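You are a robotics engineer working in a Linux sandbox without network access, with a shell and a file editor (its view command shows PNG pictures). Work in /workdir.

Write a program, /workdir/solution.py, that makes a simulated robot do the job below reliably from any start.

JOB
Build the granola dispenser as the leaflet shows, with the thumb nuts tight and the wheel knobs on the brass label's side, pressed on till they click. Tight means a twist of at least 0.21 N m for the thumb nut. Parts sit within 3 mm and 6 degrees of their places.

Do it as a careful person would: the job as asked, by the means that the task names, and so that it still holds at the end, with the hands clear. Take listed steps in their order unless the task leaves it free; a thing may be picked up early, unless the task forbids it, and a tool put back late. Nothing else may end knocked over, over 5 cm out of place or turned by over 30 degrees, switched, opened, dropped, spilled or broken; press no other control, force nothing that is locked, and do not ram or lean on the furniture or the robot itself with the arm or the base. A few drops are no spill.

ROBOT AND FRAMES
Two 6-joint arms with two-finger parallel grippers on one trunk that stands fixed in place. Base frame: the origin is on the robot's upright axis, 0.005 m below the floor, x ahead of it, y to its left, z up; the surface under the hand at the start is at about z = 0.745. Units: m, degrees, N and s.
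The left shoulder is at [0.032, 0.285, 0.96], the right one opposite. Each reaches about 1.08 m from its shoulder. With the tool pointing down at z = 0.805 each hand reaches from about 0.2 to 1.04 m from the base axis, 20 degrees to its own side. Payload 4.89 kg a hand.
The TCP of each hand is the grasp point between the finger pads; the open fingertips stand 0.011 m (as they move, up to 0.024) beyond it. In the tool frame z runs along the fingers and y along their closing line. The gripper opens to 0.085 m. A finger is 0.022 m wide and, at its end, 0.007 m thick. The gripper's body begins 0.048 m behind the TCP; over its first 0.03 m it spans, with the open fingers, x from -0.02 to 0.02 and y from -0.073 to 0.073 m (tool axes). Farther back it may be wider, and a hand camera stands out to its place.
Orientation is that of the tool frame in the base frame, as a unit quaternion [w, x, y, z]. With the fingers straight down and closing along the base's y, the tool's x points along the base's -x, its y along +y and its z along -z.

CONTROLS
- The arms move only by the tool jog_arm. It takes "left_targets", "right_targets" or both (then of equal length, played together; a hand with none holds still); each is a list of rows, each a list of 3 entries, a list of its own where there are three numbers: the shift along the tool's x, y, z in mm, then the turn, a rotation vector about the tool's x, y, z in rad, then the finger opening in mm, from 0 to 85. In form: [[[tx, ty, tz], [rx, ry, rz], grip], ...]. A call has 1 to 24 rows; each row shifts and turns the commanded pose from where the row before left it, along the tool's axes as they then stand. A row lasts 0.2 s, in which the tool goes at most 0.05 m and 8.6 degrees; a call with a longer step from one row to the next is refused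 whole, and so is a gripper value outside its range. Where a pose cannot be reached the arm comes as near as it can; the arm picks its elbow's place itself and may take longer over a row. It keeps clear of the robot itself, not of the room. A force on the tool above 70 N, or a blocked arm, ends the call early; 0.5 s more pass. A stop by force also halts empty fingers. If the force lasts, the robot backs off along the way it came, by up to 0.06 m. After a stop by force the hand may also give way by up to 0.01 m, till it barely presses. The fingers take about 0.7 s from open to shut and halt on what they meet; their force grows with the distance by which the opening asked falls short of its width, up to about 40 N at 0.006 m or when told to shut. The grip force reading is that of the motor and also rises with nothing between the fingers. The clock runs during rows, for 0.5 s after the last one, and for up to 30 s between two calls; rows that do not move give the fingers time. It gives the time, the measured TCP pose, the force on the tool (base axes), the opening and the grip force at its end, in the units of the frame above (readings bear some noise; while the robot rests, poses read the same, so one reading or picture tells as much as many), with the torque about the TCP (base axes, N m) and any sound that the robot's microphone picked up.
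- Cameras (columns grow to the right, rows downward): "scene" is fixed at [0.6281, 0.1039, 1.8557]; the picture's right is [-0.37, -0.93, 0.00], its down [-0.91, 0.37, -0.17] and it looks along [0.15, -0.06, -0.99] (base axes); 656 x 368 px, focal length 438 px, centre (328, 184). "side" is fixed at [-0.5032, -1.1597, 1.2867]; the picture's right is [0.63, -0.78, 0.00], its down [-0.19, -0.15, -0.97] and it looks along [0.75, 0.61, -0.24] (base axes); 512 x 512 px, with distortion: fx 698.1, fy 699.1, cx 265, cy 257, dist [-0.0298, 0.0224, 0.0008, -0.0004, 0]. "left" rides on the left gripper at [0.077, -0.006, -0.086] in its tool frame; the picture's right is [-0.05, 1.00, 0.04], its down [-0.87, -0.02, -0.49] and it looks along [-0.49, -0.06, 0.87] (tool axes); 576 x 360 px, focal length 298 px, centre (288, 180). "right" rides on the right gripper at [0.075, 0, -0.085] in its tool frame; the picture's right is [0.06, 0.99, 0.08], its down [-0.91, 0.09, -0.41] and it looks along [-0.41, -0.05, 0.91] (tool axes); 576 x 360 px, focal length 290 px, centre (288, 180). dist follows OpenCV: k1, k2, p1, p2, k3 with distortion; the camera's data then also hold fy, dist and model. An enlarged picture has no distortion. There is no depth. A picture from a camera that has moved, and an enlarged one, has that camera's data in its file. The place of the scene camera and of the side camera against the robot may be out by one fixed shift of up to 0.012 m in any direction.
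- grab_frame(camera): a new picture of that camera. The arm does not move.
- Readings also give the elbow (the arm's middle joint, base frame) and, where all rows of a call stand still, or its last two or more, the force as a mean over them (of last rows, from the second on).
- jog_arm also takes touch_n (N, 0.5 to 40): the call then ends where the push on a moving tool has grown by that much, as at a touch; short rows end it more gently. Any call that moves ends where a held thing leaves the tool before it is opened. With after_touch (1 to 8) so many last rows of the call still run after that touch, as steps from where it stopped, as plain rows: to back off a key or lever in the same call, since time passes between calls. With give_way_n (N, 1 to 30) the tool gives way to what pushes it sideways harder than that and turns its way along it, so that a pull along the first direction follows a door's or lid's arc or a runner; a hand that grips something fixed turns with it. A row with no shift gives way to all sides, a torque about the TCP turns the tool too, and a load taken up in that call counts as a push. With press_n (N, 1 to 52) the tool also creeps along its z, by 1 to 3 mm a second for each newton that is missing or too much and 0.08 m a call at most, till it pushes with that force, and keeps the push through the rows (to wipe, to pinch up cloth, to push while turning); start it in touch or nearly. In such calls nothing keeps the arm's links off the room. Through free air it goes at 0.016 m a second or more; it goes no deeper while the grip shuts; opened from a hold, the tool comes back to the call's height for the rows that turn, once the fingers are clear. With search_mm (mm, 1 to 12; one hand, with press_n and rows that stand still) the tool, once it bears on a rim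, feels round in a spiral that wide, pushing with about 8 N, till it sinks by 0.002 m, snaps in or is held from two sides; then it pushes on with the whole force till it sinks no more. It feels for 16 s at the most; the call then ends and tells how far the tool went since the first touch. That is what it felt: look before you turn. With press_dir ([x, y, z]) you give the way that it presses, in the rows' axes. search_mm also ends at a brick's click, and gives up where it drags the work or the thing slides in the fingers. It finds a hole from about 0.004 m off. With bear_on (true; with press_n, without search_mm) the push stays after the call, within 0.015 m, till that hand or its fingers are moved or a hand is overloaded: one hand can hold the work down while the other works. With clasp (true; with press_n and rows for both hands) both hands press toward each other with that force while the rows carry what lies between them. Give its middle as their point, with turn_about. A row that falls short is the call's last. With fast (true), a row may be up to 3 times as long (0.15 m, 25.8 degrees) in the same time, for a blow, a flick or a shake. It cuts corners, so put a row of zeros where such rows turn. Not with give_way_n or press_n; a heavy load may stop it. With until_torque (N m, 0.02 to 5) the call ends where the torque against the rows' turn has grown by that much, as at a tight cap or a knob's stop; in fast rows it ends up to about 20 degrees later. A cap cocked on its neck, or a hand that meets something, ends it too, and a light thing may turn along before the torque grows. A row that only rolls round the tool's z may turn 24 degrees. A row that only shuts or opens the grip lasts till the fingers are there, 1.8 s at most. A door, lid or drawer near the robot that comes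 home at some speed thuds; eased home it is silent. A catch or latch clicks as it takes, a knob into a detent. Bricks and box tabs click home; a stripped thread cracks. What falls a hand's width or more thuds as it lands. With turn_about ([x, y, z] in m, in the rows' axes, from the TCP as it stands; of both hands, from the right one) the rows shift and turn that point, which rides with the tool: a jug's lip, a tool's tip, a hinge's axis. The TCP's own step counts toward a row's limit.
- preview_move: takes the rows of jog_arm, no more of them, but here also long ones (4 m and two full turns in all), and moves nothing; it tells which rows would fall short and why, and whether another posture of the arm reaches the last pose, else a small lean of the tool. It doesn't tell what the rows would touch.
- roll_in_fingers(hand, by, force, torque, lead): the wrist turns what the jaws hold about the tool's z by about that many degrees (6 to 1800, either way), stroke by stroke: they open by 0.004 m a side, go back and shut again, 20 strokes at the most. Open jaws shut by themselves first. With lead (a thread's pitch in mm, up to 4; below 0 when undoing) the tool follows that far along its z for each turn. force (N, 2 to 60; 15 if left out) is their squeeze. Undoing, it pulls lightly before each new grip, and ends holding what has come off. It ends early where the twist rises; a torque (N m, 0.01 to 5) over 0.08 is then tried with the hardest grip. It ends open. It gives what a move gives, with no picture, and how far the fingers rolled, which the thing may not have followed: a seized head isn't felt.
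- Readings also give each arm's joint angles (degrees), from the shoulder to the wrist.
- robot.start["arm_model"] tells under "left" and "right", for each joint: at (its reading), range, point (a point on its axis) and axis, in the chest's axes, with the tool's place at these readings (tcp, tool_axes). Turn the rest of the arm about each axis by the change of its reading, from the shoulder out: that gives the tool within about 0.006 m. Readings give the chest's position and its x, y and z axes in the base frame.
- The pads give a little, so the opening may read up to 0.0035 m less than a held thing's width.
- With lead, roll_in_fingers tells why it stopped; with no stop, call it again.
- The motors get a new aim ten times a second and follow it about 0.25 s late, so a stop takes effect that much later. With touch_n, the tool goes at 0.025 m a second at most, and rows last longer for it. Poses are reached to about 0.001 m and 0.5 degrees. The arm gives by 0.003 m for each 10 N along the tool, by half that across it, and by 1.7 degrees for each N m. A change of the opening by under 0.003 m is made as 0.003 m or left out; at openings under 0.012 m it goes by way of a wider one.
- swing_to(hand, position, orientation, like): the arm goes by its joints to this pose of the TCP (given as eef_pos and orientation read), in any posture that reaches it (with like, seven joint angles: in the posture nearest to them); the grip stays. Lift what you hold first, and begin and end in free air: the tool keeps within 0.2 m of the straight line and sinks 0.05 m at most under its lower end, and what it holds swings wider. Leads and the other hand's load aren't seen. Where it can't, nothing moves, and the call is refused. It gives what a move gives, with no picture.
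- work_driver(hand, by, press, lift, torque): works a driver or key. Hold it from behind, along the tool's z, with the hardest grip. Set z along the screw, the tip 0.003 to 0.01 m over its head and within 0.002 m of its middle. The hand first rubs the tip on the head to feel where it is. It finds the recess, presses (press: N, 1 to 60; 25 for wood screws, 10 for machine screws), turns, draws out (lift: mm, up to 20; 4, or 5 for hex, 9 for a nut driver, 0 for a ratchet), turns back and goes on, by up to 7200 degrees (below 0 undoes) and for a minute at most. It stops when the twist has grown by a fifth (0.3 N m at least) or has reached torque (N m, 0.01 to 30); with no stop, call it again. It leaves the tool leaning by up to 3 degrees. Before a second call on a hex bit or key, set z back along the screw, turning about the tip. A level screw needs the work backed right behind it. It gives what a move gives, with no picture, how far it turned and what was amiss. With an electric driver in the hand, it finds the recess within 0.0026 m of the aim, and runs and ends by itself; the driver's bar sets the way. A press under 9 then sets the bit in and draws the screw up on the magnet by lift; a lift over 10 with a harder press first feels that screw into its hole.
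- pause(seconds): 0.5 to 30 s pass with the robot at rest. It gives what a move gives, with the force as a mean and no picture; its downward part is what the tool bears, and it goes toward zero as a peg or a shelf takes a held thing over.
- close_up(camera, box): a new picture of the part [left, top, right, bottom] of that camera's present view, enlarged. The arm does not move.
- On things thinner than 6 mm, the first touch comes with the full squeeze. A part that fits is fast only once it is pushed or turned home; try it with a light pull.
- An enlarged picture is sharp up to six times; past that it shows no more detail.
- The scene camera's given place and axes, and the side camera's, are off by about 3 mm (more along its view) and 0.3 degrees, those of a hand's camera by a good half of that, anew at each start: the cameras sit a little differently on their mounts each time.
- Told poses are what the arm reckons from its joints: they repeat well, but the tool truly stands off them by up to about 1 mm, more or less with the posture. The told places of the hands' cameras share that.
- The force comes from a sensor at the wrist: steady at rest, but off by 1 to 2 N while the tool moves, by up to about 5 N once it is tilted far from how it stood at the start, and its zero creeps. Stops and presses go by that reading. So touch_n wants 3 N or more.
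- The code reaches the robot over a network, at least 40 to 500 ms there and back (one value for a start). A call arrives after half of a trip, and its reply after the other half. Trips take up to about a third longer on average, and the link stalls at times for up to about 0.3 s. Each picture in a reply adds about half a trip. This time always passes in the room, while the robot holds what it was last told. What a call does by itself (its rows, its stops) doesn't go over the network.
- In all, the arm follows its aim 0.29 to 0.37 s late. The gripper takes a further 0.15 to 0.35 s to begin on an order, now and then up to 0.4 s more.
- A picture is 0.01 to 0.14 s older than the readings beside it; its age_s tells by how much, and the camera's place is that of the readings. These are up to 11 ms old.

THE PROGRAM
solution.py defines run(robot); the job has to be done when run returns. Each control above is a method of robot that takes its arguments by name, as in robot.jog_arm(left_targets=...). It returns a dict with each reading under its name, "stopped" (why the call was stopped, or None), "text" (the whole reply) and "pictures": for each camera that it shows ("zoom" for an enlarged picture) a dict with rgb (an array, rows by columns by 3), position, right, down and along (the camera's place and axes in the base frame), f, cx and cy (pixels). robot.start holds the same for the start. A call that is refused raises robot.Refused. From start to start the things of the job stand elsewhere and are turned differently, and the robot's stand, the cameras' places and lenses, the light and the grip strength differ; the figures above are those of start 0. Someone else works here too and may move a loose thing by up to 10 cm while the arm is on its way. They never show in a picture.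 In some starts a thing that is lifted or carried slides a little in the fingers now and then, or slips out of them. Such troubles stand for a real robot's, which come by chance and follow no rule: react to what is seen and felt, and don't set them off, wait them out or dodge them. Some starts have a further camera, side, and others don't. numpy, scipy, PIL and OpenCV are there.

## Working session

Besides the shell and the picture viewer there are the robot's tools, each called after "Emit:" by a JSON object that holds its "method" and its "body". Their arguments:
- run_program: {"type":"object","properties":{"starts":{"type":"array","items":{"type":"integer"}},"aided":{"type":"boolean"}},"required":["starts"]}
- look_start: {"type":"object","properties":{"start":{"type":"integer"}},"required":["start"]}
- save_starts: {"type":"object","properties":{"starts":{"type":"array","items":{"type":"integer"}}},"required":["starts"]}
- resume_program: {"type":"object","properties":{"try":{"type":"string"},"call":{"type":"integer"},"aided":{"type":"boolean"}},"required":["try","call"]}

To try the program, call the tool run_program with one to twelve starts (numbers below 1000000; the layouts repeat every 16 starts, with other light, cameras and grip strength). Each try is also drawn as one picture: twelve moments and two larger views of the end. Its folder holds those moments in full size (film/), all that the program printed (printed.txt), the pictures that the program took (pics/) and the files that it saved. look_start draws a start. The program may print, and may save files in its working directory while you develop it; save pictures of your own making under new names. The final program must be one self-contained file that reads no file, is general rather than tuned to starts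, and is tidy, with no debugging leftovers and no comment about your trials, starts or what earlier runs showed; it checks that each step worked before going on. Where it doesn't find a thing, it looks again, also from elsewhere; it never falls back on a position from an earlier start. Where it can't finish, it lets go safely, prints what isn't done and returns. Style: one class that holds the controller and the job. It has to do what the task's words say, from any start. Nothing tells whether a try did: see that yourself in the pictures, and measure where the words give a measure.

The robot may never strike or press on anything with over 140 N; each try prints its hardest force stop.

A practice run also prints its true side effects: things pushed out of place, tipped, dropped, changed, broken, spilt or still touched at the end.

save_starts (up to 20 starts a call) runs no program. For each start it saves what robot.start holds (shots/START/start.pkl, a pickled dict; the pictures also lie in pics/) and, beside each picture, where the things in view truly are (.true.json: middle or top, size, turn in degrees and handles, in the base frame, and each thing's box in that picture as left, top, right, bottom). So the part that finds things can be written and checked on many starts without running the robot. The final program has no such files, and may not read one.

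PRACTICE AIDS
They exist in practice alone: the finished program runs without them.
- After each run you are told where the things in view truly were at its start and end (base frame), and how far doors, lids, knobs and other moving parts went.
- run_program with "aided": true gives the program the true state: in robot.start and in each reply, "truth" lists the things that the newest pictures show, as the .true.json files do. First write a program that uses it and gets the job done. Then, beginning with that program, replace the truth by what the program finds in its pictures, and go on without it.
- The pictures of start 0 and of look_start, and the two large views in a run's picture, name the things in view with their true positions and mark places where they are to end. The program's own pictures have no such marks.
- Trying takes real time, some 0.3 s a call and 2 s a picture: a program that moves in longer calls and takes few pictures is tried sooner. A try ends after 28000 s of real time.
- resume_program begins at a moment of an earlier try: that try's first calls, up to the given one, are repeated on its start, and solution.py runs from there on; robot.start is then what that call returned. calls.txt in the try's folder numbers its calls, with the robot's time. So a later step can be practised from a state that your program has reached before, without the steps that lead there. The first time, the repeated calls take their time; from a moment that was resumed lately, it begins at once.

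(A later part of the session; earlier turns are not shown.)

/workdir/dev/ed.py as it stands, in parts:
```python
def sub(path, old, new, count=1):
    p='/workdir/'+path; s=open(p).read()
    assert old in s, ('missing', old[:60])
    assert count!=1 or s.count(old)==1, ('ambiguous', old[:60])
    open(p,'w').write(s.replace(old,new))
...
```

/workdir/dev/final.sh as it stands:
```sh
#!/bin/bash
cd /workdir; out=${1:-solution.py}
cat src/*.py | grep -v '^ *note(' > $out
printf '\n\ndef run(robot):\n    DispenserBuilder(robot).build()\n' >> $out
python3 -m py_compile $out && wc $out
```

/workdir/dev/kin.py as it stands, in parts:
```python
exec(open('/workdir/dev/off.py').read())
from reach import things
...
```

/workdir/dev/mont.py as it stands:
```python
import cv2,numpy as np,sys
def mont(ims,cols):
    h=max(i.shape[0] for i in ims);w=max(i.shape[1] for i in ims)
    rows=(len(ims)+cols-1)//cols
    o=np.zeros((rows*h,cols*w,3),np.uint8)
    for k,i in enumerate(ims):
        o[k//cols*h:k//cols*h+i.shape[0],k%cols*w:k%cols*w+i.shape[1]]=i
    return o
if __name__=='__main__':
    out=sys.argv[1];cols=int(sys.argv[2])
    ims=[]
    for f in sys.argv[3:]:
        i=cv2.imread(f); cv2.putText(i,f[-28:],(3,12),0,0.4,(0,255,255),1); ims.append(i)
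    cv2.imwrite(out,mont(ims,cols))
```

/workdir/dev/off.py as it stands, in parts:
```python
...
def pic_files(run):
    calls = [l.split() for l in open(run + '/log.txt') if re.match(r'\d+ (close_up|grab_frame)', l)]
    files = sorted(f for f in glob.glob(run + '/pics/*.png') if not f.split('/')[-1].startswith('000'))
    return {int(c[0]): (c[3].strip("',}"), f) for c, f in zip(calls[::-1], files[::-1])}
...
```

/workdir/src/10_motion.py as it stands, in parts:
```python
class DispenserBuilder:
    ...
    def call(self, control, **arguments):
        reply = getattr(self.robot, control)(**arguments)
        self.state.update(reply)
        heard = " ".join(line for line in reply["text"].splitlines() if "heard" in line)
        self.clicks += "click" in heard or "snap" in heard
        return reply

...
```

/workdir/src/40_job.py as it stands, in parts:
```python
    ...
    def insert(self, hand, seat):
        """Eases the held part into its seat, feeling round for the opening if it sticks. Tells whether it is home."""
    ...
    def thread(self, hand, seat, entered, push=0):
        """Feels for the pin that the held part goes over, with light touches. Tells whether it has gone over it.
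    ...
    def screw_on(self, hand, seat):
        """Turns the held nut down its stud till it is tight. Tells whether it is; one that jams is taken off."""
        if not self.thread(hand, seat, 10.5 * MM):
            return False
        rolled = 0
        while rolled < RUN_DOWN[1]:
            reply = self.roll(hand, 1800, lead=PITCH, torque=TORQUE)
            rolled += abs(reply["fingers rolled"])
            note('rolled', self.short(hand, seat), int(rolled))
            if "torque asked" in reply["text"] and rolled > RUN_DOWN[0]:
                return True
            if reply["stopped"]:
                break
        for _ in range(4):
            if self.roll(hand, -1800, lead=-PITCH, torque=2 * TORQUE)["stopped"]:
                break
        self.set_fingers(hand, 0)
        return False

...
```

```bash
cd /workdir && cat src/15_look.py
```

```text
    # ------------------------------------------------------------------------------- pictures

    @staticmethod
    def camera_pose(picture):
        pose = shift(*picture["position"])
        pose[:3, :3] = Rotation.from_matrix(np.c_[picture["right"], picture["down"], picture["along"]]).as_matrix()
        return pose

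    def snap(self, camera, points=None):
        """A new view from a camera, enlarged as far as the given points allow."""
        lens = self.lenses[camera]
        size = np.array(lens["rgb"].shape[1::-1])
        part = 1.0
        if points is not None:
            pose = self.tool(camera) @ self.mount[camera] if camera in HANDS else self.camera_pose(lens)
            whole = SimpleNamespace(f=lens["f"], centre=np.array([lens["cx"], lens["cy"]]))
            where = np.clip(self.pixels(whole, carry(inv(pose @ self.lens_error[camera]), points)), 0, size)
            part = max((np.ptp(where, axis=0) / size).max(), 1 / 6)
        if part > 0.9:
            picture = self.call("grab_frame", camera=camera)["pictures"][camera]
        else:
            corner = np.clip((where.min(0) + where.max(0) - part * size) / 2, 0, size * (1 - part))
            frame = [int(value) for value in (*corner, *(corner + part * size))]
            picture = self.call("close_up", camera=camera, box=frame)["pictures"]["zoom"]
        return self.view(camera, picture)

    def view(self, camera, picture):
        told = self.camera_pose(picture)
        view = SimpleNamespace(camera=camera, told=told, pose=told @ self.lens_error[camera], screens=[], levels={},
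                               f=picture["f"], size=np.array(picture["rgb"].shape[1::-1]),
                               centre=np.array([picture["cx"], picture["cy"]]) - 0.5,
                               image=cv2.GaussianBlur(np.asarray(picture["rgb"], np.float32), (0, 0), 0.7))
        if camera in HANDS:
            view.tool = told @ inv(self.mount[camera])
            view.screens.append((finger_screen(self.width(camera)), view.tool))
        return view

    def middle(self, kind, pose):
        return carry(self.sized(pose), (self.corners[kind].min(0) + self.corners[kind].max(0)) / 2)

    def rests(self, kind):
        """The poses in which a part may lie over a point of the table, the upright one first."""
        yield self.at(z=RESTING[kind])
        for axis, degrees in TOPPLED.get(kind, ()):
            yield self.lying(kind, turn(axis, degrees))

    @staticmethod
    def period(kind, rest):
        """After how many degrees about the upright a resting part looks the same again."""
        return 360 if kind == "wheel" or abs(rest[2, 2]) < 0.99 else 1 if kind in ROUND else 180

    def lying(self, kind, rotation):
        lowest = carry(self.sized(rotation), self.corners[kind])[:, 2].min()
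        return shift(*-self.middle(kind, rotation)[:2], -lowest) @ rotation

    def around(self, kind, pose, margin):
        """Points that enclose a part with a margin."""
        corners = carry(self.sized(pose), self.corners[kind])
        return np.concatenate([corners + margin * way for way in np.concatenate([np.eye(3), -np.eye(3)])[[0, 1, 3, 4]]])

    @staticmethod
    def edge_maps(image):
        """For eight directions, how clearly an edge of that direction passes at or next to each pixel."""
        slope_x, slope_y = (cv2.Sobel(image, cv2.CV_32F, *order) / 8 for order in ((1, 0), (0, 1)))
        xx, yy, xy = (slope_x ** 2).sum(2), (slope_y ** 2).sum(2), (slope_x * slope_y).sum(2)
        contrast = np.sqrt(xx + yy) / (image.mean(2) + 40)
        strength, doubled = contrast ** 2 / (contrast ** 2 + 0.06 ** 2), np.arctan2(-2 * xy, yy - xx)
        maps = []
        for direction in np.arange(8) * np.pi / 4:
            match = np.nan_to_num(strength * np.maximum(np.cos(doubled - np.float32(direction)), 0) ** 2)
            match = cv2.dilate(match, np.ones((3, 3)))
            maps.append(cv2.GaussianBlur(match, (0, 0), 0.7) - 0.5 * cv2.blur(match, (21, 21)))
        return np.array(maps)

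    def scores(self, view, kind, poses, shifts, screens, grain):
        """How well a part suits a view's edges at each pose (rows) with each shift (columns, base frame)."""
        depth = np.linalg.norm(self.middle(kind, poses[0]) - view.pose[:3, 3])
        shrink = min(1.0, depth / view.f / grain)
        maps = self.edge_maps(cv2.resize(view.image, None, fx=shrink, fy=shrink, interpolation=cv2.INTER_AREA))
        maps[:, [0, -1]] = maps[:, :, [0, -1]] = 0
        limit = np.array(maps.shape[:0:-1]) - 1
        local_shifts = (shifts @ view.pose[:3, :3]).astype(np.float32)
        scores = np.zeros((len(poses), len(shifts)))
        for row, pose in enumerate(poses):
            points, along = self.outline(view, kind, self.sized(pose), screens, shifts.max() * view.f / depth)
            if len(points) < 15:
                continue
            chosen = np.linspace(0, len(points) - 1, min(len(points), 130)).astype(int)
            to_camera = inv(view.pose) @ self.sized(pose)
            local = carry(to_camera, points[chosen])
            tangent = self.pixels(view, carry(to_camera, (points + MM * along)[chosen])) - self.pixels(view, local)
            direction = np.round(heading(tangent.T) / 22.5).astype(int) % 8
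            where = (self.pixels(view, local.astype(np.float32) + local_shifts[:, None]) + 0.5) * shrink
            where = np.clip(where, 0, limit).astype(int)
            scores[row] = maps[direction, where[..., 1], where[..., 0]].mean(1)
        return scores

    def search(self, views, kind, poses, shifts, screens=(), grain=0.7 * MM):
        """Tries each pose with each shift, and gives the one that suits the views' edges best."""
        scores = sum(self.scores(view, kind, poses, shifts, screens, grain) for view in views)
        row, column = np.unravel_index(scores.argmax(), scores.shape)
        return shift(*shifts[column]) @ poses[row]

    @staticmethod
    def grid(directions, reach, step=1.4 * MM):
        """Shifts along two or three directions that fill a circle or a ball."""
        steps = np.arange(-int(reach / step), int(reach / step) + 1) * step
        shifts = np.array(list(itertools.product(steps, repeat=len(directions)))) @ directions
        return shifts[np.linalg.norm(shifts, axis=1) <= reach]

    def refine(self, views, kind, pose, spread, screens=(), frame=None, reaches=(2.0, 1.2, 0.8, 0.5)):
        """Fits a part's pose; spread is how far it may be off along (mm) and about (degrees) the frame's axes."""
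        frame = pose if frame is None else frame
        rest = self.sized(inv(frame) @ pose)
        spread = np.r_[np.array(spread[:3]) * MM, np.radians(spread[3:])]
        six, share = self.fit(views, kind, lambda x: frame @ nudge(x) @ rest, spread, screens, reaches)
        return about(frame, nudge(six)) @ pose, share

    def locate(self, view, kind, pose, reach, swing, screens=(), height=0.7, coarse=1.0):
        """Finds a standing thing within reach (m) and swing (degrees) of a pose; also the share of edges seen."""
        step = np.degrees(coarse * 1.6 * MM / np.abs(self.corners[kind][:, :2]).max())
        count = 0 if kind in ROUND else int(swing / step)
        poses = [about(shift(*pose[:3, 3]), turn("z", i * step)) @ pose for i in range(-count, count + 1)]
        shifts = self.grid(np.eye(3)[:2], reach, coarse * 1.4 * MM)
        rough = self.search([view], kind, poses, shifts, screens, coarse * 0.7 * MM)
        spread, reaches = (3 * coarse, 3 * coarse, height, 0.05, 0.05, 3), coarse * np.array([2.0, 1.2, 0.8, 0.5])

        def best(*starts):
            return best_of(self.refine([view], kind, start, spread, screens, shift(*start[:3, 3]), reaches)
                           for start in starts)

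        pose, share = best(rough, pose)
        if share < 0.7:  # one edge of a thin wall may have been taken for the other
            pose, share = best(pose, *(pose @ about(turn("z", way), shift(2.5 * MM)) for way in (0, 90, 180, 270)))
        return pose, share

    def viewpoint(self, hand, point, bearing, lean, distance):
        """The tool pose from which the hand's camera looks at a point along a bearing, leaning from straight down."""
        sight = unit(self.mount[hand][:3, :3] @ [0, -0.2, 1])
        pose = turn("z", bearing) @ turn("y", np.degrees(np.arctan2(-sight[0], sight[2])) - lean) @ DOWN
        pose[:3, 3] = point - pose[:3, :3] @ (self.mount[hand][:3, 3] + distance * sight)
        return pose

    def calibrate(self, hand):
        """Learns from the open fingers' pads how the hand's camera truly sits. Tells whether they were seen well."""
        self.set_fingers(hand, WIDE_OPEN)
        self.lens_error[hand] = np.eye(4)
        view = self.snap(hand, carry(self.tool(hand), self.edges["pads"][0] * 1.2))
        view.screens = []
        size, self.scale = self.scale, 1.0
        rough = self.search([view], "pads", [view.tool], self.grid(np.eye(3), 0.009, 0.7 * MM))
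        pads, share = self.refine([view], "pads", rough, (2, 2, 2, 0.01, 0.01, 0.01))
        self.scale = size
        if share > 0.65:
            self.lens_error[hand] = inv(view.pose) @ view.tool @ inv(pads) @ view.pose
        note('lens', pp(self.lens_error[hand]))
        return share > 0.65

    def gauge(self, views, thing):
        """Fits a part's pose and size to views from several sides. Gives them and the share of its edges seen."""
        first, _ = self.locate(views[0], thing.kind, thing.pose, 0.025, 4, height=10)
        first, _ = self.refine(views[:1], thing.kind, first, (3, 3, 10, 0.05, 0.05, 1), reaches=(5, 3, 2, 1))
        eye, fits = views[0].pose[:3, 3], []
        for grown in np.arange(-0.06, 0.061, 0.01):
            pose = shift(*grown * (first[:3, 3] - eye)) @ first
            x, share = self.fit(
                views, thing.kind, lambda x: self.sized(pose @ nudge(x)) @ np.diag([1 + grown + x[6]] * 3 + [1]),
                (0.005, 0.005, 0.005, 0.001, 0.001, 0.02, 0.01), reaches=(8, 5, 3, 2, 1.2))
            fits.append((pose @ nudge(x), self.scale * (1 + grown + x[6]), share))
        return best_of(fits)

    def look_round(self, thing, sides):
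        """Views of a thing by the nearer hand, from sides given as bearing, lean and distance, as far as it reaches."""
        middle = self.middle(thing.kind, thing.pose)
        hand, views = HANDS[int(middle[1] < 0)], []
        outward = heading(middle - SHOULDER[hand])
        self.park(self.other(hand))
        for aside, lean, distance in sides:
            tries = (self.viewpoint(hand, middle, outward + part * aside, lean + more, distance + back)
                     for part in (1, 0.7, 0.4) for more in (0, -10, 10, 20, 30) for back in (0, 0.05, 0.1))
            pose = next((pose for pose in tries if self.free(hand, pose, 0.03)
                         and self.in_sight(pose @ self.mount[hand], thing, middle[None])), None)
            if pose is not None:
                self.travel(hand, pose)
                views.append(self.snap(hand, self.around(thing.kind, thing.pose, 0.025)))
        return views

    def in_sight(self, camera_pose, thing, points):
        """Whether nothing else hides points of a thing from a camera."""
        return not any(hides(shape, carry(inv(pose), points), carry(inv(pose), camera_pose[:3, 3])).any()
                       for shape, pose in self.screens(thing))

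    def measure(self, thing):
        """Learns the parts' size and the table's height by looking at a part from three sides."""
        views = self.look_round(thing, ((0, 5, 0.38), (0, -15, 0.24), (0, 40, 0.26)))
        pose, scale, share = self.gauge(views, thing) if len(views) > 1 else (None, None, 0.0)
        if share < 0.7:
            raise RuntimeError(f"the {thing.kind} couldn't be measured")
        thing.pose, self.scale, self.table = pose, scale, pose[2, 3]

    def make_out(self, views, thing):
        """The pose in which a thing lies, on whichever face, and the evidence for that."""
        kind, screens, fits = thing.kind, self.screens(thing), []
        step = min(15, np.degrees(6 * MM / np.ptp(self.corners[kind], axis=0).max()))

        def fit(start):
            """Edges that are found speak for a pose; missing ones, floating and sinking speak against it."""
            centre = shift(*self.middle(kind, start))
            pose, _ = self.refine(views, kind, start, (5, 5, 5, 8, 8, 8), screens, centre, (5, 3, 2, 1.2, 0.8))
            drawing = self.sized(pose)
            weights = np.concatenate([
                self.trace(view, inv(view.pose) @ drawing, *self.outline(view, kind, drawing, screens), 1.5)[2]
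                for view in views])
            afloat = min(self.leeway(thing, pose), carry(drawing, self.corners[kind])[:, 2].min() - self.table)
            return pose, max(0, (weights - 0.25).sum()) * np.exp(-(afloat / 0.01) ** 2)

        for rest in self.rests(kind):
            poses = [shift(*self.middle(kind, thing.pose)) @ turn("z", angle) @ shift(*-self.middle(kind, rest)) @ rest
                     for angle in np.arange(0, self.period(kind, rest), step)]
            fits.append(fit(self.search(views, kind, poses, self.grid(np.eye(3), 0.023, 2.5 * MM), screens, 1.4 * MM)))
        note('rests', [round(f[1]) for f in fits])
        pose, _ = best_of(fits)
        centre = shift(*self.middle(kind, pose))
        fits += [fit(about(centre @ turn("z", way), turn("x", 12)) @ pose) for way in range(0, 360, 60)]
        return best_of(fits)

    def examine(self, thing):
        """Looks closely at how a thing lies. Tells whether it is there."""
        views = self.look_round(thing, ((-60, 35, 0.26), (0, 10, 0.26), (60, 35, 0.26)))
        thing.pose, evidence = self.make_out(views, thing) if len(views) > 1 else (thing.pose, 0.0)
        note('examined', thing.kind, round(evidence), len(views), pp(thing.pose))
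        return evidence > PROVEN and any(self.coloured(view, thing.kind, thing.pose) > 0.3 for view in views)
```

```bash
cd /workdir && python3 - <<'E'
import sys; sys.path.insert(0,'dev')
from ed import *
sub('src/40_job.py','self.thread(hand, seat, 10.5 * MM)','self.thread(hand, seat, 10.5 * MM, push=5)')
E
dev/mk.sh dev/full.py && wc -l solution.py
```

```text
1922 solution.py
```

Emit:
{"method": "run_program", "body": {"starts": [115,117,119,127,128,129]}}

```text
start 115: the program ran to its end; ended at 1420 s after 479 calls; force stops 0; side effects: none; picture: runs/052_start115/film.png
truly, at the start (base frame, m): granola dispenser base middle [0.941, -0.336, 0.786], turned 0.0 degrees; bridge plate middle [0.721, -0.189, 0.738], turned -100.0 degrees; crumb dish middle [0.742, 0.03, 0.741], turned -24.0 degrees; granola chute middle [0.964, -0.19, 0.771], turned -5.0 degrees; portion wheel middle [0.917, 0.089, 0.752], turned -128.0 degrees; granola hopper middle [0.919, -0.087, 0.792], turned -159.0 degrees; hopper lid middle [0.907, 0.225, 0.747], turned -25.0 degrees; crumb dish middle [0.635, -0.518, 0.741], turned -147.0 degrees; granola chute middle [0.586, -0.637, 0.771], turned 87.0 degrees; portion wheel middle [0.72, -0.617, 0.752], turned -72.0 degrees; granola hopper middle [0.935, -0.629, 0.792], turned -68.0 degrees; hopper lid middle [0.785, -0.508, 0.747], turned 18.0 degrees; thumb nut middle [0.818, 0.024, 0.741], turned -55.0 degrees; wheel knob middle [0.727, -0.675, 0.745], turned -124.0 degrees; thumb nut middle [0.934, -0.762, 0.741], turned 49.0 degrees; wheel knob middle [0.825, -0.058, 0.745], turned -71.0 degrees
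truly, at the end (base frame, m): granola dispenser base middle [0.796, -0.337, 0.786], turned -1.0 degrees; bridge plate middle [0.796, -0.337, 0.822], turned 179.0 degrees; crumb dish middle [0.847, -0.337, 0.757], turned 0.0 degrees; granola chute middle [0.846, -0.338, 0.842], turned -1.0 degrees; portion wheel middle [0.744, -0.344, 0.852], turned 0.0 degrees; granola hopper middle [0.847, -0.338, 0.927], turned 179.0 degrees; hopper lid middle [0.745, -0.337, 0.992], turned 180.0 degrees; crumb dish middle [0.745, -0.336, 0.757], turned 179.0 degrees; granola chute middle [0.745, -0.337, 0.842], turned 180.0 degrees; portion wheel middle [0.847, -0.346, 0.852], turned -1.0 degrees; granola hopper middle [0.745, -0.336, 0.927], turned 0.0 degrees; hopper lid middle [0.848, -0.338, 0.992], turned -1.0 degrees; thumb nut middle [0.921, -0.337, 0.834], turned 110.0 degrees; wheel knob middle [0.744, -0.379, 0.852], turned 180.0 degrees; thumb nut middle [0.671, -0.335, 0.834], turned -103.0 degrees; wheel knob middle [0.846, -0.38, 0.852], turned 179.0 degrees
Trying again: the chute isn't where it was.
The dispenser is built.

start 117: the program ran to its end; ended at 1338 s after 472 calls; force stops 0; side effects: none; picture: runs/052_start117/film.png
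truly, at the start (base frame, m): granola dispenser base middle [0.84, 0.025, 0.786], turned -64.0 degrees; bridge plate middle [0.667, 0.006, 0.738], turned -84.0 degrees; crumb dish middle [0.776, 0.292, 0.741], turned -3.0 degrees; granola chute middle [0.684, 0.207, 0.77], turned 75.0 degrees; portion wheel middle [0.7, 0.529, 0.752], turned 131.0 degrees; granola hopper middle [0.909, 0.28, 0.791], turned 122.0 degrees; hopper lid middle [0.652, 0.372, 0.746], turned 131.0 degrees; crumb dish middle [0.98, -0.229, 0.741], turned 97.0 degrees; granola chute middle [1.036, -0.351, 0.77], turned 160.0 degrees; portion wheel middle [0.813, -0.305, 0.752], turned -85.0 degrees; granola hopper middle [0.982, 0.064, 0.791], turned 49.0 degrees; hopper lid middle [0.802, -0.22, 0.746], turned -75.0 degrees; thumb nut middle [0.586, 0.292, 0.74], turned 110.0 degrees; wheel knob middle [0.659, -0.298, 0.745], turned -88.0 degrees; thumb nut middle [0.583, 0.226, 0.74], turned -51.0 degrees; wheel knob middle [0.739, -0.424, 0.745], turned 169.0 degrees
truly, at the end (base frame, m): granola dispenser base middle [0.783, 0.009, 0.786], turned -63.0 degrees; bridge plate middle [0.782, 0.01, 0.821], turned -63.0 degrees; crumb dish middle [0.807, -0.035, 0.757], turned -62.0 degrees; granola chute middle [0.805, -0.034, 0.841], turned 117.0 degrees; portion wheel middle [0.752, 0.05, 0.851], turned -62.0 degrees; granola hopper middle [0.806, -0.035, 0.925], turned 117.0 degrees; hopper lid middle [0.805, -0.035, 0.989], turned 117.0 degrees; crumb dish middle [0.761, 0.054, 0.757], turned -63.0 degrees; granola chute middle [0.759, 0.054, 0.841], turned -62.0 degrees; portion wheel middle [0.798, -0.038, 0.851], turned -63.0 degrees; granola hopper middle [0.76, 0.054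, 0.925], turned -62.0 degrees; hopper lid middle [0.76, 0.053, 0.989], turned -62.0 degrees; thumb nut middle [0.84, -0.101, 0.833], turned 64.0 degrees; wheel knob middle [0.768, -0.053, 0.851], turned 117.0 degrees; thumb nut middle [0.727, 0.12, 0.833], turned -85.0 degrees; wheel knob middle [0.722, 0.034, 0.851], turned -62.0 degrees
The dispenser is built.

start 119: the program ran to its end; ended at 1269 s after 457 calls; force stops 0; side effects: none; picture: runs/052_start119/film.png
truly, at the start (base frame, m): granola dispenser base middle [0.817, 0.15, 0.799], turned -79.0 degrees; bridge plate middle [0.654, 0.105, 0.752], turned -69.0 degrees; crumb dish middle [0.616, 0.385, 0.755], turned -31.0 degrees; granola chute middle [0.782, 0.493, 0.784], turned -138.0 degrees; portion wheel middle [0.722, 0.386, 0.766], turned -79.0 degrees; granola hopper middle [0.905, 0.315, 0.804], turned -46.0 degrees; hopper lid middle [0.733, 0.611, 0.76], turned -89.0 degrees; crumb dish middle [0.915, -0.096, 0.755], turned 155.0 degrees; granola chute middle [0.998, -0.163, 0.784], turned 51.0 degrees; portion wheel middle [0.88, -0.242, 0.766], turned -110.0 degrees; granola hopper middle [1.055, 0.011, 0.804], turned -159.0 degrees; hopper lid middle [1.013, 0.197, 0.76], turned -24.0 degrees; thumb nut middle [0.803, 0.383, 0.755], turned 105.0 degrees; wheel knob middle [0.817, -0.26, 0.759], turned 179.0 degrees; thumb nut middle [0.587, 0.46, 0.755], turned -120.0 degrees; wheel knob middle [0.797, -0.084, 0.759], turned 73.0 degrees
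truly, at the end (base frame, m): granola dispenser base middle [0.817, 0.15, 0.799], turned -79.0 degrees; bridge plate middle [0.818, 0.15, 0.833], turned -79.0 degrees; crumb dish middle [0.827, 0.103, 0.77], turned -79.0 degrees; granola chute middle [0.827, 0.102, 0.853], turned -79.0 degrees; portion wheel middle [0.802, 0.197, 0.862], turned -79.0 degrees; granola hopper middle [0.827, 0.101, 0.934], turned -79.0 degrees; hopper lid middle [0.827, 0.101, 0.997], turned -79.0 degrees; crumb dish middle [0.808, 0.199, 0.77], turned 101.0 degrees; granola chute middle [0.809, 0.198, 0.853], turned 101.0 degrees; portion wheel middle [0.82, 0.101, 0.862], turned -79.0 degrees; granola hopper middle [0.809, 0.197, 0.934], turned 101.0 degrees; hopper lid middle [0.809, 0.197, 0.997], turned -79.0 degrees; thumb nut middle [0.795, 0.269, 0.845], turned 88.0 degrees; wheel knob middle [0.769, 0.191, 0.862], turned 101.0 degrees; thumb nut middle [0.841, 0.032, 0.845], turned -153.0 degrees; wheel knob middle [0.787, 0.095, 0.862], turned -79.0 degrees
The dispenser is built.

start 127: the program ran to its end; ended at 2312 s after 635 calls; force stops 0; side effects: none; picture: runs/052_start127/film.png
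truly, at the start (base frame, m): granola dispenser base middle [0.817, -0.075, 0.792], turned -94.0 degrees; bridge plate middle [0.642, -0.092, 0.744], turned -96.0 degrees; crumb dish middle [0.725, 0.233, 0.747], turned 106.0 degrees; granola chute middle [0.784, 0.358, 0.777], turned -100.0 degrees; portion wheel middle [0.873, 0.268, 0.758], turned -131.0 degrees; granola hopper middle [0.953, 0.161, 0.798], turned -16.0 degrees; hopper lid middle [0.834, 0.161, 0.752], turned -117.0 degrees; crumb dish middle [0.713, -0.621, 0.747], turned -164.0 degrees; granola chute middle [1.038, -0.267, 0.777], turned -10.0 degrees; portion wheel middle [0.865, -0.459, 0.758], turned -71.0 degrees; granola hopper middle [0.966, -0.18, 0.798], turned 124.0 degrees; hopper lid middle [0.75, -0.304, 0.752], turned 27.0 degrees; thumb nut middle [0.746, 0.145, 0.746], turned 62.0 degrees; wheel knob middle [0.9, 0.335, 0.751], turned -94.0 degrees; thumb nut middle [0.66, -0.426, 0.746], turned 164.0 degrees; wheel knob middle [0.659, -0.375, 0.751], turned 102.0 degrees
truly, at the end (base frame, m): granola dispenser base middle [0.804, -0.087, 0.792], turned -94.0 degrees; bridge plate middle [0.803, -0.087, 0.828], turned -94.0 degrees; crumb dish middle [0.809, -0.036, 0.763], turned -95.0 degrees; granola chute middle [0.808, -0.037, 0.849], turned -94.0 degrees; portion wheel middle [0.792, -0.138, 0.858], turned -94.0 degrees; granola hopper middle [0.768, 0.123, 0.776], turned 3.0 degrees; hopper lid middle [0.828, 0.174, 0.752], turned -118.0 degrees; crumb dish middle [0.8, -0.138, 0.763], turned -94.0 degrees; granola chute middle [0.8, -0.138, 0.849], turned 86.0 degrees; portion wheel middle [0.8, -0.036, 0.858], turned -95.0 degrees; granola hopper middle [0.662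, 0.021, 0.798], turned 120.0 degrees; hopper lid middle [0.75, -0.304, 0.752], turned 27.0 degrees; thumb nut middle [0.814, 0.039, 0.84], turned -176.0 degrees; wheel knob middle [0.766, -0.033, 0.858], turned 85.0 degrees; thumb nut middle [0.794, -0.212, 0.84], turned -7.0 degrees; wheel knob middle [0.758, -0.136, 0.858], turned 86.0 degrees
Trying again: the hopper slipped out of the fingers.
Trying again: the hopper isn't where it was.
Trying again: the hopper slipped out of the fingers.
Trying again: no arm can bring a hopper to its place.
Trying again: no arm can bring a hopper to its place.
Trying again: no arm can bring a hopper to its place.
Not done: first hopper, second hopper, first lid, second lid.

start 128: the program ran to its end; ended at 1303 s after 478 calls; force stops 0; side effects: none; picture: runs/052_start128/film.png
truly, at the start (base frame, m): granola dispenser base middle [0.87, -0.112, 0.795], turned 166.0 degrees; bridge plate middle [0.654, -0.132, 0.75], turned -108.0 degrees; crumb dish middle [0.775, 0.146, 0.753], turned -113.0 degrees; granola chute middle [1.089, 0.274, 0.781], turned 21.0 degrees; portion wheel middle [0.838, 0.241, 0.763], turned -118.0 degrees; granola hopper middle [1.011, 0.121, 0.8], turned 37.0 degrees; hopper lid middle [0.801, -0.488, 0.758], turned -43.0 degrees; crumb dish middle [0.752, -0.276, 0.753], turned -79.0 degrees; granola chute middle [0.572, -0.447, 0.781], turned -141.0 degrees; portion wheel middle [0.871, 0.126, 0.763], turned 168.0 degrees; granola hopper middle [0.671, -0.525, 0.8], turned 70.0 degrees; hopper lid middle [1.001, -0.276, 0.758], turned 178.0 degrees; thumb nut middle [0.912, 0.335, 0.752], turned -67.0 degrees; wheel knob middle [0.775, 0.23, 0.756], turned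 77.0 degrees; thumb nut middle [0.571, -0.356, 0.752], turned -83.0 degrees; wheel knob middle [0.899, -0.498, 0.756], turned 172.0 degrees
truly, at the end (base frame, m): granola dispenser base middle [0.765, -0.126, 0.795], turned 173.0 degrees; bridge plate middle [0.765, -0.128, 0.829], turned 173.0 degrees; crumb dish middle [0.813, -0.132, 0.768], turned 173.0 degrees; granola chute middle [0.717, -0.122, 0.848], turned -7.0 degrees; portion wheel middle [0.719, -0.114, 0.858], turned 173.0 degrees; granola hopper middle [0.717, -0.122, 0.928], turned -7.0 degrees; hopper lid middle [0.812, -0.132, 0.99], turned -7.0 degrees; crumb dish middle [0.717, -0.121, 0.768], turned -7.0 degrees; granola chute middle [0.813, -0.133, 0.848], turned -7.0 degrees; portion wheel middle [0.814, -0.126, 0.858], turned 172.0 degrees; granola hopper middle [0.812, -0.133, 0.928], turned 173.0 degrees; hopper lid middle [0.717, -0.122, 0.99], turned 173.0 degrees; thumb nut middle [0.648, -0.113, 0.84], turned 13.0 degrees; wheel knob middle [0.818, -0.094, 0.857], turned -8.0 degrees; thumb nut middle [0.883, -0.141, 0.84], turned 55.0 degrees; wheel knob middle [0.723, -0.082, 0.857], turned -7.0 degrees
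Trying again: the chute isn't where it was.
The dispenser is built.

start 129: the program ran to its end; ended at 5339 s after 1891 calls; force stops 0; side effects: none; picture: runs/052_start129/film.png
truly, at the start (base frame, m): granola dispenser base middle [0.883, -0.054, 0.793], turned -105.0 degrees; bridge plate middle [0.74, -0.011, 0.746], turned 73.0 degrees; crumb dish middle [0.903, 0.182, 0.749], turned 18.0 degrees; granola chute middle [0.961, 0.373, 0.778], turned 135.0 degrees; portion wheel middle [0.775, 0.384, 0.76], turned -125.0 degrees; granola hopper middle [0.97, 0.277, 0.799], turned 101.0 degrees; hopper lid middle [0.747, 0.476, 0.754], turned -83.0 degrees; crumb dish middle [0.651, -0.442, 0.749], turned -64.0 degrees; granola chute middle [0.904, -0.311, 0.778], turned 43.0 degrees; portion wheel middle [0.741, -0.352, 0.76], turned -100.0 degrees; granola hopper middle [1.063, -0.117, 0.799], turned 60.0 degrees; hopper lid middle [0.797, -0.458, 0.754], turned 103.0 degrees; thumb nut middle [0.935, 0.444, 0.748], turned -5.0 degrees; wheel knob middle [0.743, 0.166, 0.753], turned -108.0 degrees; thumb nut middle [0.801, -0.289, 0.748], turned 1.0 degrees; wheel knob middle [0.698, -0.301, 0.753], turned -33.0 degrees
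truly, at the end (base frame, m): granola dispenser base middle [0.797, -0.084, 0.793], turned -105.0 degrees; bridge plate middle [0.796, -0.085, 0.828], turned 75.0 degrees; crumb dish middle [0.785, -0.132, 0.765], turned -105.0 degrees; granola chute middle [0.782, -0.134, 0.849], turned 75.0 degrees; portion wheel middle [0.801, -0.034, 0.858], turned -105.0 degrees; granola hopper middle [0.97, 0.277, 0.799], turned 101.0 degrees; hopper lid middle [0.747, 0.476, 0.754], turned -83.0 degrees; crumb dish middle [0.811, -0.036, 0.765], turned 75.0 degrees; granola chute middle [0.809, -0.036, 0.849], turned 75.0 degrees; portion wheel middle [0.775, -0.132, 0.858], turned -105.0 degrees; granola hopper middle [1.063, -0.117, 0.799], turned 60.0 degrees; hopper lid middle [0.797, -0.458, 0.754], turned 103.0 degrees; thumb nut middle [0.83, 0.034, 0.84], turned -53.0 degrees; wheel knob middle [0.741, 0.3, 0.753], turned 161.0 degrees; thumb nut middle [0.765, -0.204, 0.84], turned -58.0 degrees; wheel knob middle [0.674, -0.323, 0.756], turned 94.0 degrees
Trying again: the fingers missed the dish.
Trying again: the wheel slipped out of the fingers.
Trying again: the knob slipped out of the fingers.
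Trying again: the knob isn't where it was.
Trying again: a knob is nowhere to be seen.
Trying again: a knob is nowhere to be seen.
Trying again: a knob is nowhere to be seen.
Not done: first knob, second knob, making ready for the hopper, first hopper, second hopper, first lid, second lid.
```

```bash
cd /workdir && dev/final.sh >/dev/null; grep -n "#" runs/052_start127/log.txt | sed -n '/STEP fetch_from_behind (.hopper/,$p' | grep -v "miss\|checkpoint" | cut -c1-150 | head -90; grep -B2 "hopper slipped" runs/052_start127/log.txt | cut -c1-260
```

```text
755:   # STEP fetch_from_behind ('hopper',) True 1451.1 cpu 135
757:   # plan cost 5.87 right tilt -30 w 0.003 hopper direct False
758:   # move over hopper 5.87 right tilt -30
765:   # fit hopper [425] share 0.32 [783.8 -242.0 766.7 | -90.11 1.89 -168.49]
766:   # look hopper moved [4.0 2.3 -6.1 | -0.10 -3.26 -0.00]
767:   # Trying again: the hopper isn't where it was.
782:   # spot hopper 0.03
783:   # suspect 0.39 [ 0.83 -0.4   0.77]
784:   # suspect 0.28 [ 0.86 -0.39  0.79]
785:   # suspect 0.24 [ 0.93 -0.38  0.79]
786:   # suspect 0.24 [ 0.78 -0.3   0.79]
787:   # suspect 0.16 [ 0.67 -0.17  0.79]
788:   # suspect 0.14 [ 0.89 -0.4   0.8 ]
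789:   # suspect 0.13 [ 0.65 -0.22  0.77]
790:   # suspect 0.13 [ 0.81 -0.4   0.8 ]
799:   # rests [0, 795, 76]
800:   # examined hopper 797 3 [885.3 -386.2 765.9 | 90.05 -0.09 -77.65]
801:   # plan cost 5.86 right tilt -30 w 0.003 hopper direct False
802:   # move over hopper 5.86 right tilt -30
807:   # fit hopper [451] share 0.79 [886.8 -386.7 767.0 | 90.05 -0.08 -77.57]
808:   # look hopper moved [0.8 1.1 -1.3 | 0.00 0.08 -0.00]
812:   # fit hopper [454] share 0.79 [886.0 -386.8 767.7 | 90.06 -0.08 -77.66]
813:   # look hopper moved [-0.0 0.7 0.8 | 0.00 -0.09 -0.00]
816:   # width 0.0028 0.003003538879467856
839:   # spot hopper 0.46
848:   # rests [1267, 3, 2]
849:   # examined hopper 1267 3 [663.0 21.6 738.4 | -0.21 -0.06 119.96]
850:   # plan cost 1.28 left tilt -20 w 0.058 hopper direct True
854:   # fit hopper [489] share 0.85 [953.5 161.2 738.5 | 0.00 -0.01 -16.39]
855:   # look hopper moved [2.6 -0.6 0.5 | 0.00 -0.01 0.08]
859:   # fit hopper [492] share 0.78 [953.4 161.1 738.7 | 0.00 -0.02 -16.40]
860:   # look hopper moved [-0.0 -0.1 0.1 | -0.00 -0.01 -0.01]
862:   # width 0.058 0.05806841833637855
865:   # Trying again: the hopper slipped out of the fingers.
881:   # spot hopper 0.04
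882:   # suspect 0.31 [0.79 0.11 0.79]
883:   # suspect 0.29 [0.84 0.1  0.79]
884:   # suspect 0.28 [0.84 0.15 0.79]
885:   # suspect 0.18 [0.94 0.12 0.77]
886:   # suspect 0.16 [0.85 0.2  0.77]
887:   # suspect 0.14 [0.78 0.16 0.8 ]
888:   # suspect 0.13 [ 0.66 -0.16  0.77]
897:   # rests [25, 18, 71]
898:   # examined hopper 120 3 [831.6 129.5 871.9 | 131.41 78.81 29.45]
905:   # rests [16, 38, 0]
906:   # examined hopper 141 3 [794.9 69.3 880.0 | 81.43 -7.80 85.43]
907:   # Trying again: no arm can bring a hopper to its place.
923:   # spot hopper 0.04
924:   # suspect 0.31 [0.79 0.11 0.79]
925:   # suspect 0.28 [0.84 0.1  0.79]
926:   # suspect 0.28 [0.84 0.15 0.79]
927:   # suspect 0.16 [0.85 0.2  0.77]
928:   # suspect 0.15 [0.96 0.12 0.79]
929:   # suspect 0.14 [ 0.66 -0.16  0.77]
930:   # suspect 0.13 [0.78 0.16 0.8 ]
939:   # rests [21, 14, 107]
940:   # examined hopper 121 3 [833.3 129.7 871.8 | 132.85 79.06 29.83]
947:   # rests [11, 109, 0]
948:   # examined hopper 192 3 [797.7 75.1 865.9 | 75.87 -0.10 81.05]
956:   # rests [0, 0, 122]
957:   # examined hopper 156 3 [840.9 177.4 796.4 | 108.75 78.53 22.35]
958:   # Trying again: no arm can bring a hopper to its place.
974:   # spot hopper 0.04
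975:   # suspect 0.31 [0.79 0.11 0.79]
976:   # suspect 0.29 [0.84 0.1  0.79]
977:   # suspect 0.27 [0.84 0.15 0.79]
978:   # suspect 0.16 [0.85 0.2  0.77]
979:   # suspect 0.15 [0.96 0.12 0.79]
980:   # suspect 0.14 [ 0.66 -0.16  0.77]
981:   # suspect 0.14 [0.78 0.16 0.8 ]
982:   # suspect 0.13 [ 0.65 -0.22  0.77]
991:   # rests [23, 0, 114]
992:   # examined hopper 130 3 [835.4 129.6 878.6 | 169.55 79.41 65.71]
999:   # rests [8, 40, 0]
1000:   # examined hopper 124 3 [794.9 68.7 879.1 | 81.42 -6.78 84.58]
1008:   # rests [0, 6, 115]
1009:   # examined hopper 145 3 [842.0 177.9 798.9 | -119.65 78.44 154.68]
1010:   # Trying again: no arm can bring a hopper to its place.
1026:   # spot hopper 0.04
1027:   # suspect 0.31 [0.79 0.11 0.79]
1028:   # suspect 0.29 [0.84 0.1  0.79]
1029:   # suspect 0.28 [0.84 0.15 0.79]
1030:   # suspect 0.16 [0.85 0.2  0.77]
1031:   # suspect 0.15 [0.96 0.12 0.79]
1032:   # suspect 0.14 [0.78 0.16 0.8 ]
1033:   # suspect 0.14 [ 0.66 -0.16  0.77]
1034:   # suspect 0.13 [ 0.65 -0.22  0.77]
1043:   # rests [25, 20, 119]
1044:   # examined hopper 125 3 [835.4 130.3 874.7 | 131.45 77.78 27.50]
1051:   # rests [7, 41, 0]
239 jog_arm {'right_targets': 20} 974.7 r [0.9124, -0.0863, 1.0353] F[-1.4, 0.3, -2.9] M[-0.24, -0.44, 0.05] w0.0 g27.8 heard: thud | stopped in row 11 (right hand): the held thing left the tool; the commanded pose is now the measured one
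240 pause {'seconds': 0.5} 976.2 
   # Trying again: the hopper slipped out of the fingers.
--
494 jog_arm {'left_targets': 13} 1688.8 l [0.7712, 0.1028, 0.9674] F[0.1, 1.6, 0.5] M[-0.19, 0.11, -0.01] w0.0028 g1.6 stopped in row 9 (left hand): the held thing left the tool; the commanded pose is now the measured one
495 pause {'seconds': 0.5} 1690.2 
   # Trying again: the hopper slipped out of the fingers.
```

View /workdir/runs/052_start127/film.png

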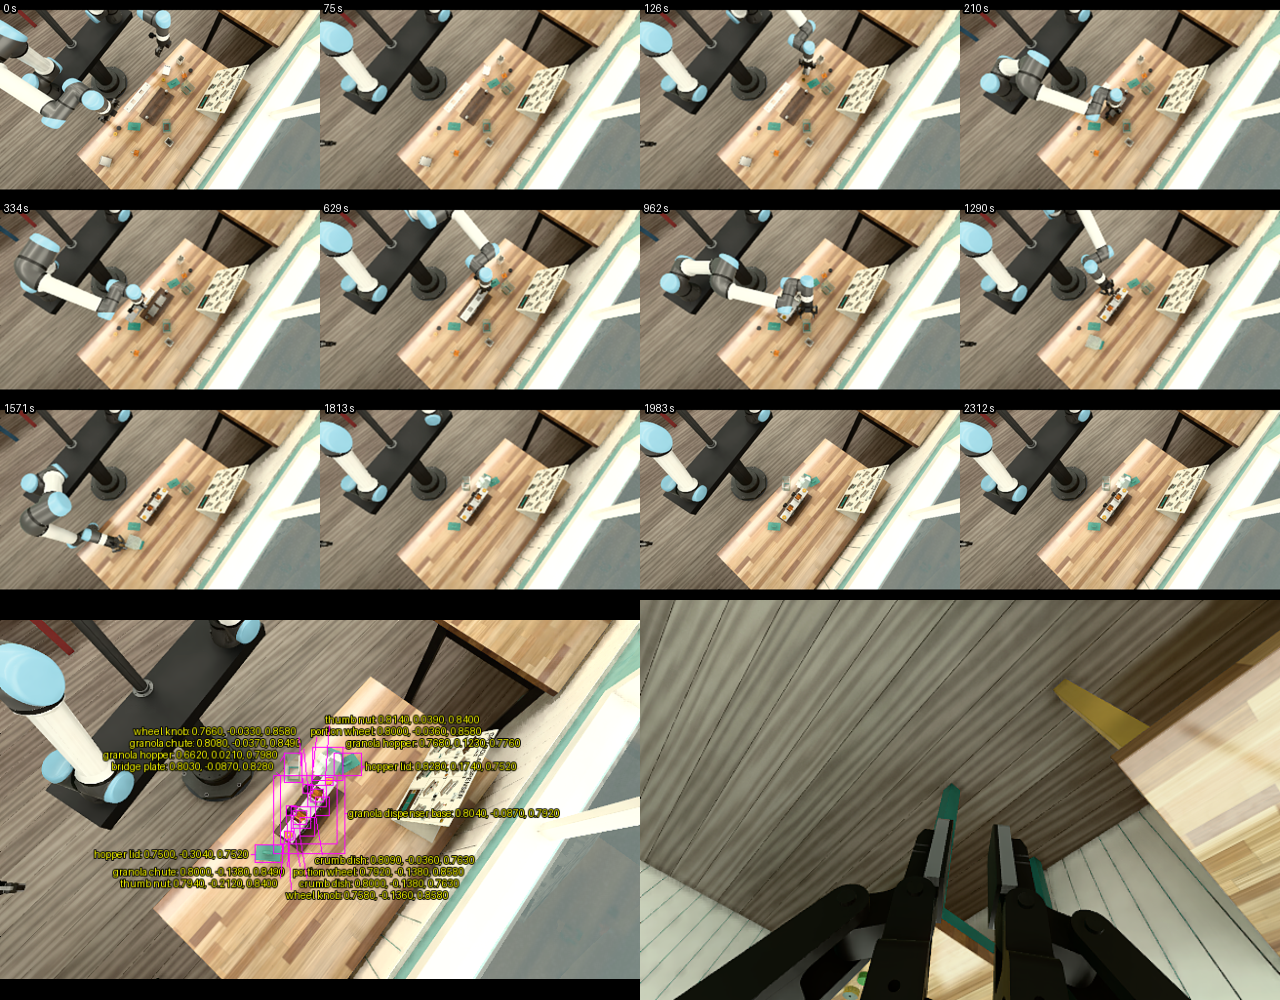

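```bash
cd /workdir && cat > dev/pics.py <<'E'
"""pics.py run out cols call... : montage of the pictures taken by these calls"""
exec(open('/workdir/dev/off.py').read())
run='/workdir/runs/'+sys.argv[1]; pf=pic_files(run); ims=[]
for a in sys.argv[4:]:
    lo,hi=map(int,(a.split('-')*2)[:2])
    for n in sorted(pf):
        if lo<=n<=hi:
            im=cv2.imread(pf[n][1]); cv2.putText(im,f'{n} {pf[n][0]}',(3,14),0,0.5,(0,255,255),1); ims.append(im)
cv2.imwrite(sys.argv[2],mont(ims,int(sys.argv[3])))
E
sed -n 866,906p runs/052_start127/log.txt | grep "close_up\|grab" | cut -c1-70 | tail -8; python3 dev/pics.py 052_start127 v/a.png 3 511-525
grep -n "#" runs/052_start129/log.txt | sed -n '/knob slipped/,$p' | grep -v "miss\|checkpoint" | cut -c1-150 | head -64; grep -B2 "knob slipped\|wheel slipped" runs/052_start129/log.txt | cut -c1-260
```

```text
509 close_up {'camera': 'scene', 'box': [328, 276, 492, 368]}  4.00 ti
510 close_up {'camera': 'scene', 'box': [492, 0, 656, 92]}  4.00 times
514 close_up {'camera': 'left', 'box': [118, 3, 450, 210]}  1.74 times
516 close_up {'camera': 'left', 'box': [148, 22, 452, 212]}  1.89 time
518 close_up {'camera': 'left', 'box': [151, 36, 430, 211]}  2.06 time
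520 close_up {'camera': 'left', 'box': [163, 39, 431, 206]}  2.15 time
522 close_up {'camera': 'left', 'box': [116, 16, 461, 232]}  1.67 time
524 close_up {'camera': 'left', 'box': [127, 14, 458, 221]}  1.74 time
652:   # Trying again: the knob slipped out of the fingers.
670:   # spot knob 0.69
678:   # rests [24, 13, 14, 241]
679:   # examined knob 243 3 [667.1 -241.0 762.8 | 179.86 -0.10 -0.03]
680:   # plan cost 18.89 right tilt -45 w 0.033 knob direct False
681:   # move over knob 18.89 right tilt -45
684:   # fit knob [395] share 0.98 [667.4 -241.4 763.7 | -179.87 0.10 -179.97]
685:   # look knob moved [-0.3 -0.4 -0.9 | -0.01 -0.00 -0.06]
689:   # fit knob [398] share 0.97 [667.7 -241.0 763.9 | -179.88 0.10 -179.95]
690:   # look knob moved [-0.3 0.4 -0.2 | -0.01 0.01 -0.02]
692:   # width 0.0333 0.033216209649447576
716:   # spot knob 0.22
717:   # suspect 0.36 [0.74 0.13 0.76]
718:   # suspect 0.24 [ 0.67 -0.32  0.76]
719:   # suspect 0.14 [ 0.63 -0.48  0.75]
728:   # rests [36, 31, 189, 58]
729:   # examined knob 190 3 [744.4 150.2 756.0 | 89.08 -10.29 1.08]
730:   # plan cost 14.46 left tilt -10 w 0.033 knob direct False
731:   # move over knob 14.46 left tilt -10
734:   # fit knob [432] share 0.98 [745.0 151.1 756.1 | 79.13 -85.21 10.56]
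735:   # look knob moved [0.2 -0.6 -0.9 | -1.19 -0.10 -0.02]
739:   # fit knob [435] share 0.91 [744.8 150.8 756.5 | 79.17 -85.21 10.53]
740:   # look knob moved [0.4 0.2 0.3 | 0.01 -0.00 0.00]
742:   # width 0.0327 0.033216209649447576
767:   # spot knob 0.28
775:   # rests [63, 203, 38, 20]
776:   # examined knob 207 3 [754.4 301.0 749.3 | 59.10 10.68 -99.31]
777:   # plan cost 0.89 left tilt 30 w 0.033 knob direct False
778:   # move over knob 0.89 left tilt 30
781:   # fit knob [469] share 0.89 [754.2 300.8 748.7 | -4.44 -59.59 1.97]
782:   # look knob moved [-0.6 -0.2 -0.2 | -0.17 0.01 -0.10]
786:   # fit knob [472] share 0.93 [754.3 300.8 749.0 | -4.44 -59.59 1.35]
787:   # look knob moved [0.3 0.0 0.1 | -0.53 0.02 -0.31]
789:   # width 0.0323 0.033216209649447576
813:   # spot knob 0.73
821:   # rests [153, 96, 23, 25]
822:   # examined knob 155 3 [739.5 300.1 740.6 | -0.07 2.40 0.03]
823:   # plan cost 2.84 left tilt 60 w 0.033 knob direct True
826:   # fit knob [505] share 0.00 [738.1 157.7 740.8 | 0.00 0.00 60.00]
827:   # look knob moved [-8.2 0.1 -0.0 | 0.00 0.00 -0.00]
828:   # Trying again: the knob isn't where it was.
847:   # spot knob 0.12
848:   # suspect 0.25 [ 0.67 -0.32  0.75]
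849:   # suspect 0.16 [0.74 0.29 0.75]
850:   # suspect 0.14 [ 0.63 -0.48  0.75]
851:   # suspect 0.13 [0.89 0.22 0.76]
859:   # rests [60, 169, 27, 41]
860:   # examined knob 170 3 [683.1 -321.7 747.6 | 59.35 8.89 -81.71]
870:   # rests [73, 57, 3, 26]
871:   # examined knob 88 3 [740.3 300.2 739.8 | -0.01 0.09 -0.14]
881:   # rests [0, 0, 0, 0]
882:   # examined knob 0 3 [629.6 -494.5 719.0 | -5.59 1.11 -0.05]
892:   # spot knob 0.0
893:   # suspect 0.31 [1.01 0.39 0.75]
894:   # suspect 0.31 [1.02 0.15 0.76]
895:   # suspect 0.29 [0.79 0.66 0.75]
896:   # suspect 0.29 [0.86 0.66 0.76]
897:   # suspect 0.28 [0.9  0.66 0.76]
898:   # suspect 0.26 [1.06 0.06 0.76]
899:   # suspect 0.24 [1.02 0.09 0.76]
900:   # suspect 0.17 [0.97 0.64 0.75]
908:   # rests [0, 0, 0, 0]
909:   # examined knob 0 3 [1003.1 378.2 751.3 | 0.02 -1.45 0.00]
917:   # rests [0, 0, 0, 0]
293 jog_arm {'left_targets': 12} 1073.4 l [0.8129, 0.2162, 0.8603] F[0.4, 0.9, 0.8] M[-0.14, 0.03, -0.01] w0.0 g32.1 stopped in row 7 (left hand): the held thing left the tool; the commanded pose is now the measured one
294 pause {'seconds': 0.5} 1074.8 
   # Trying again: the wheel slipped out of the fingers.
--
368 jog_arm {'right_targets': 24} 1247.4 r [0.7024, -0.3057, 0.8812] F[0.3, -1.4, 1.0] M[0.02, -0.01, -0.09] w0.0 g32.9 stopped in row 5 (right hand): the held thing left the tool; the commanded pose is now the measured one
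369 pause {'seconds': 0.5} 1248.8 
   # Trying again: the knob slipped out of the fingers.
```

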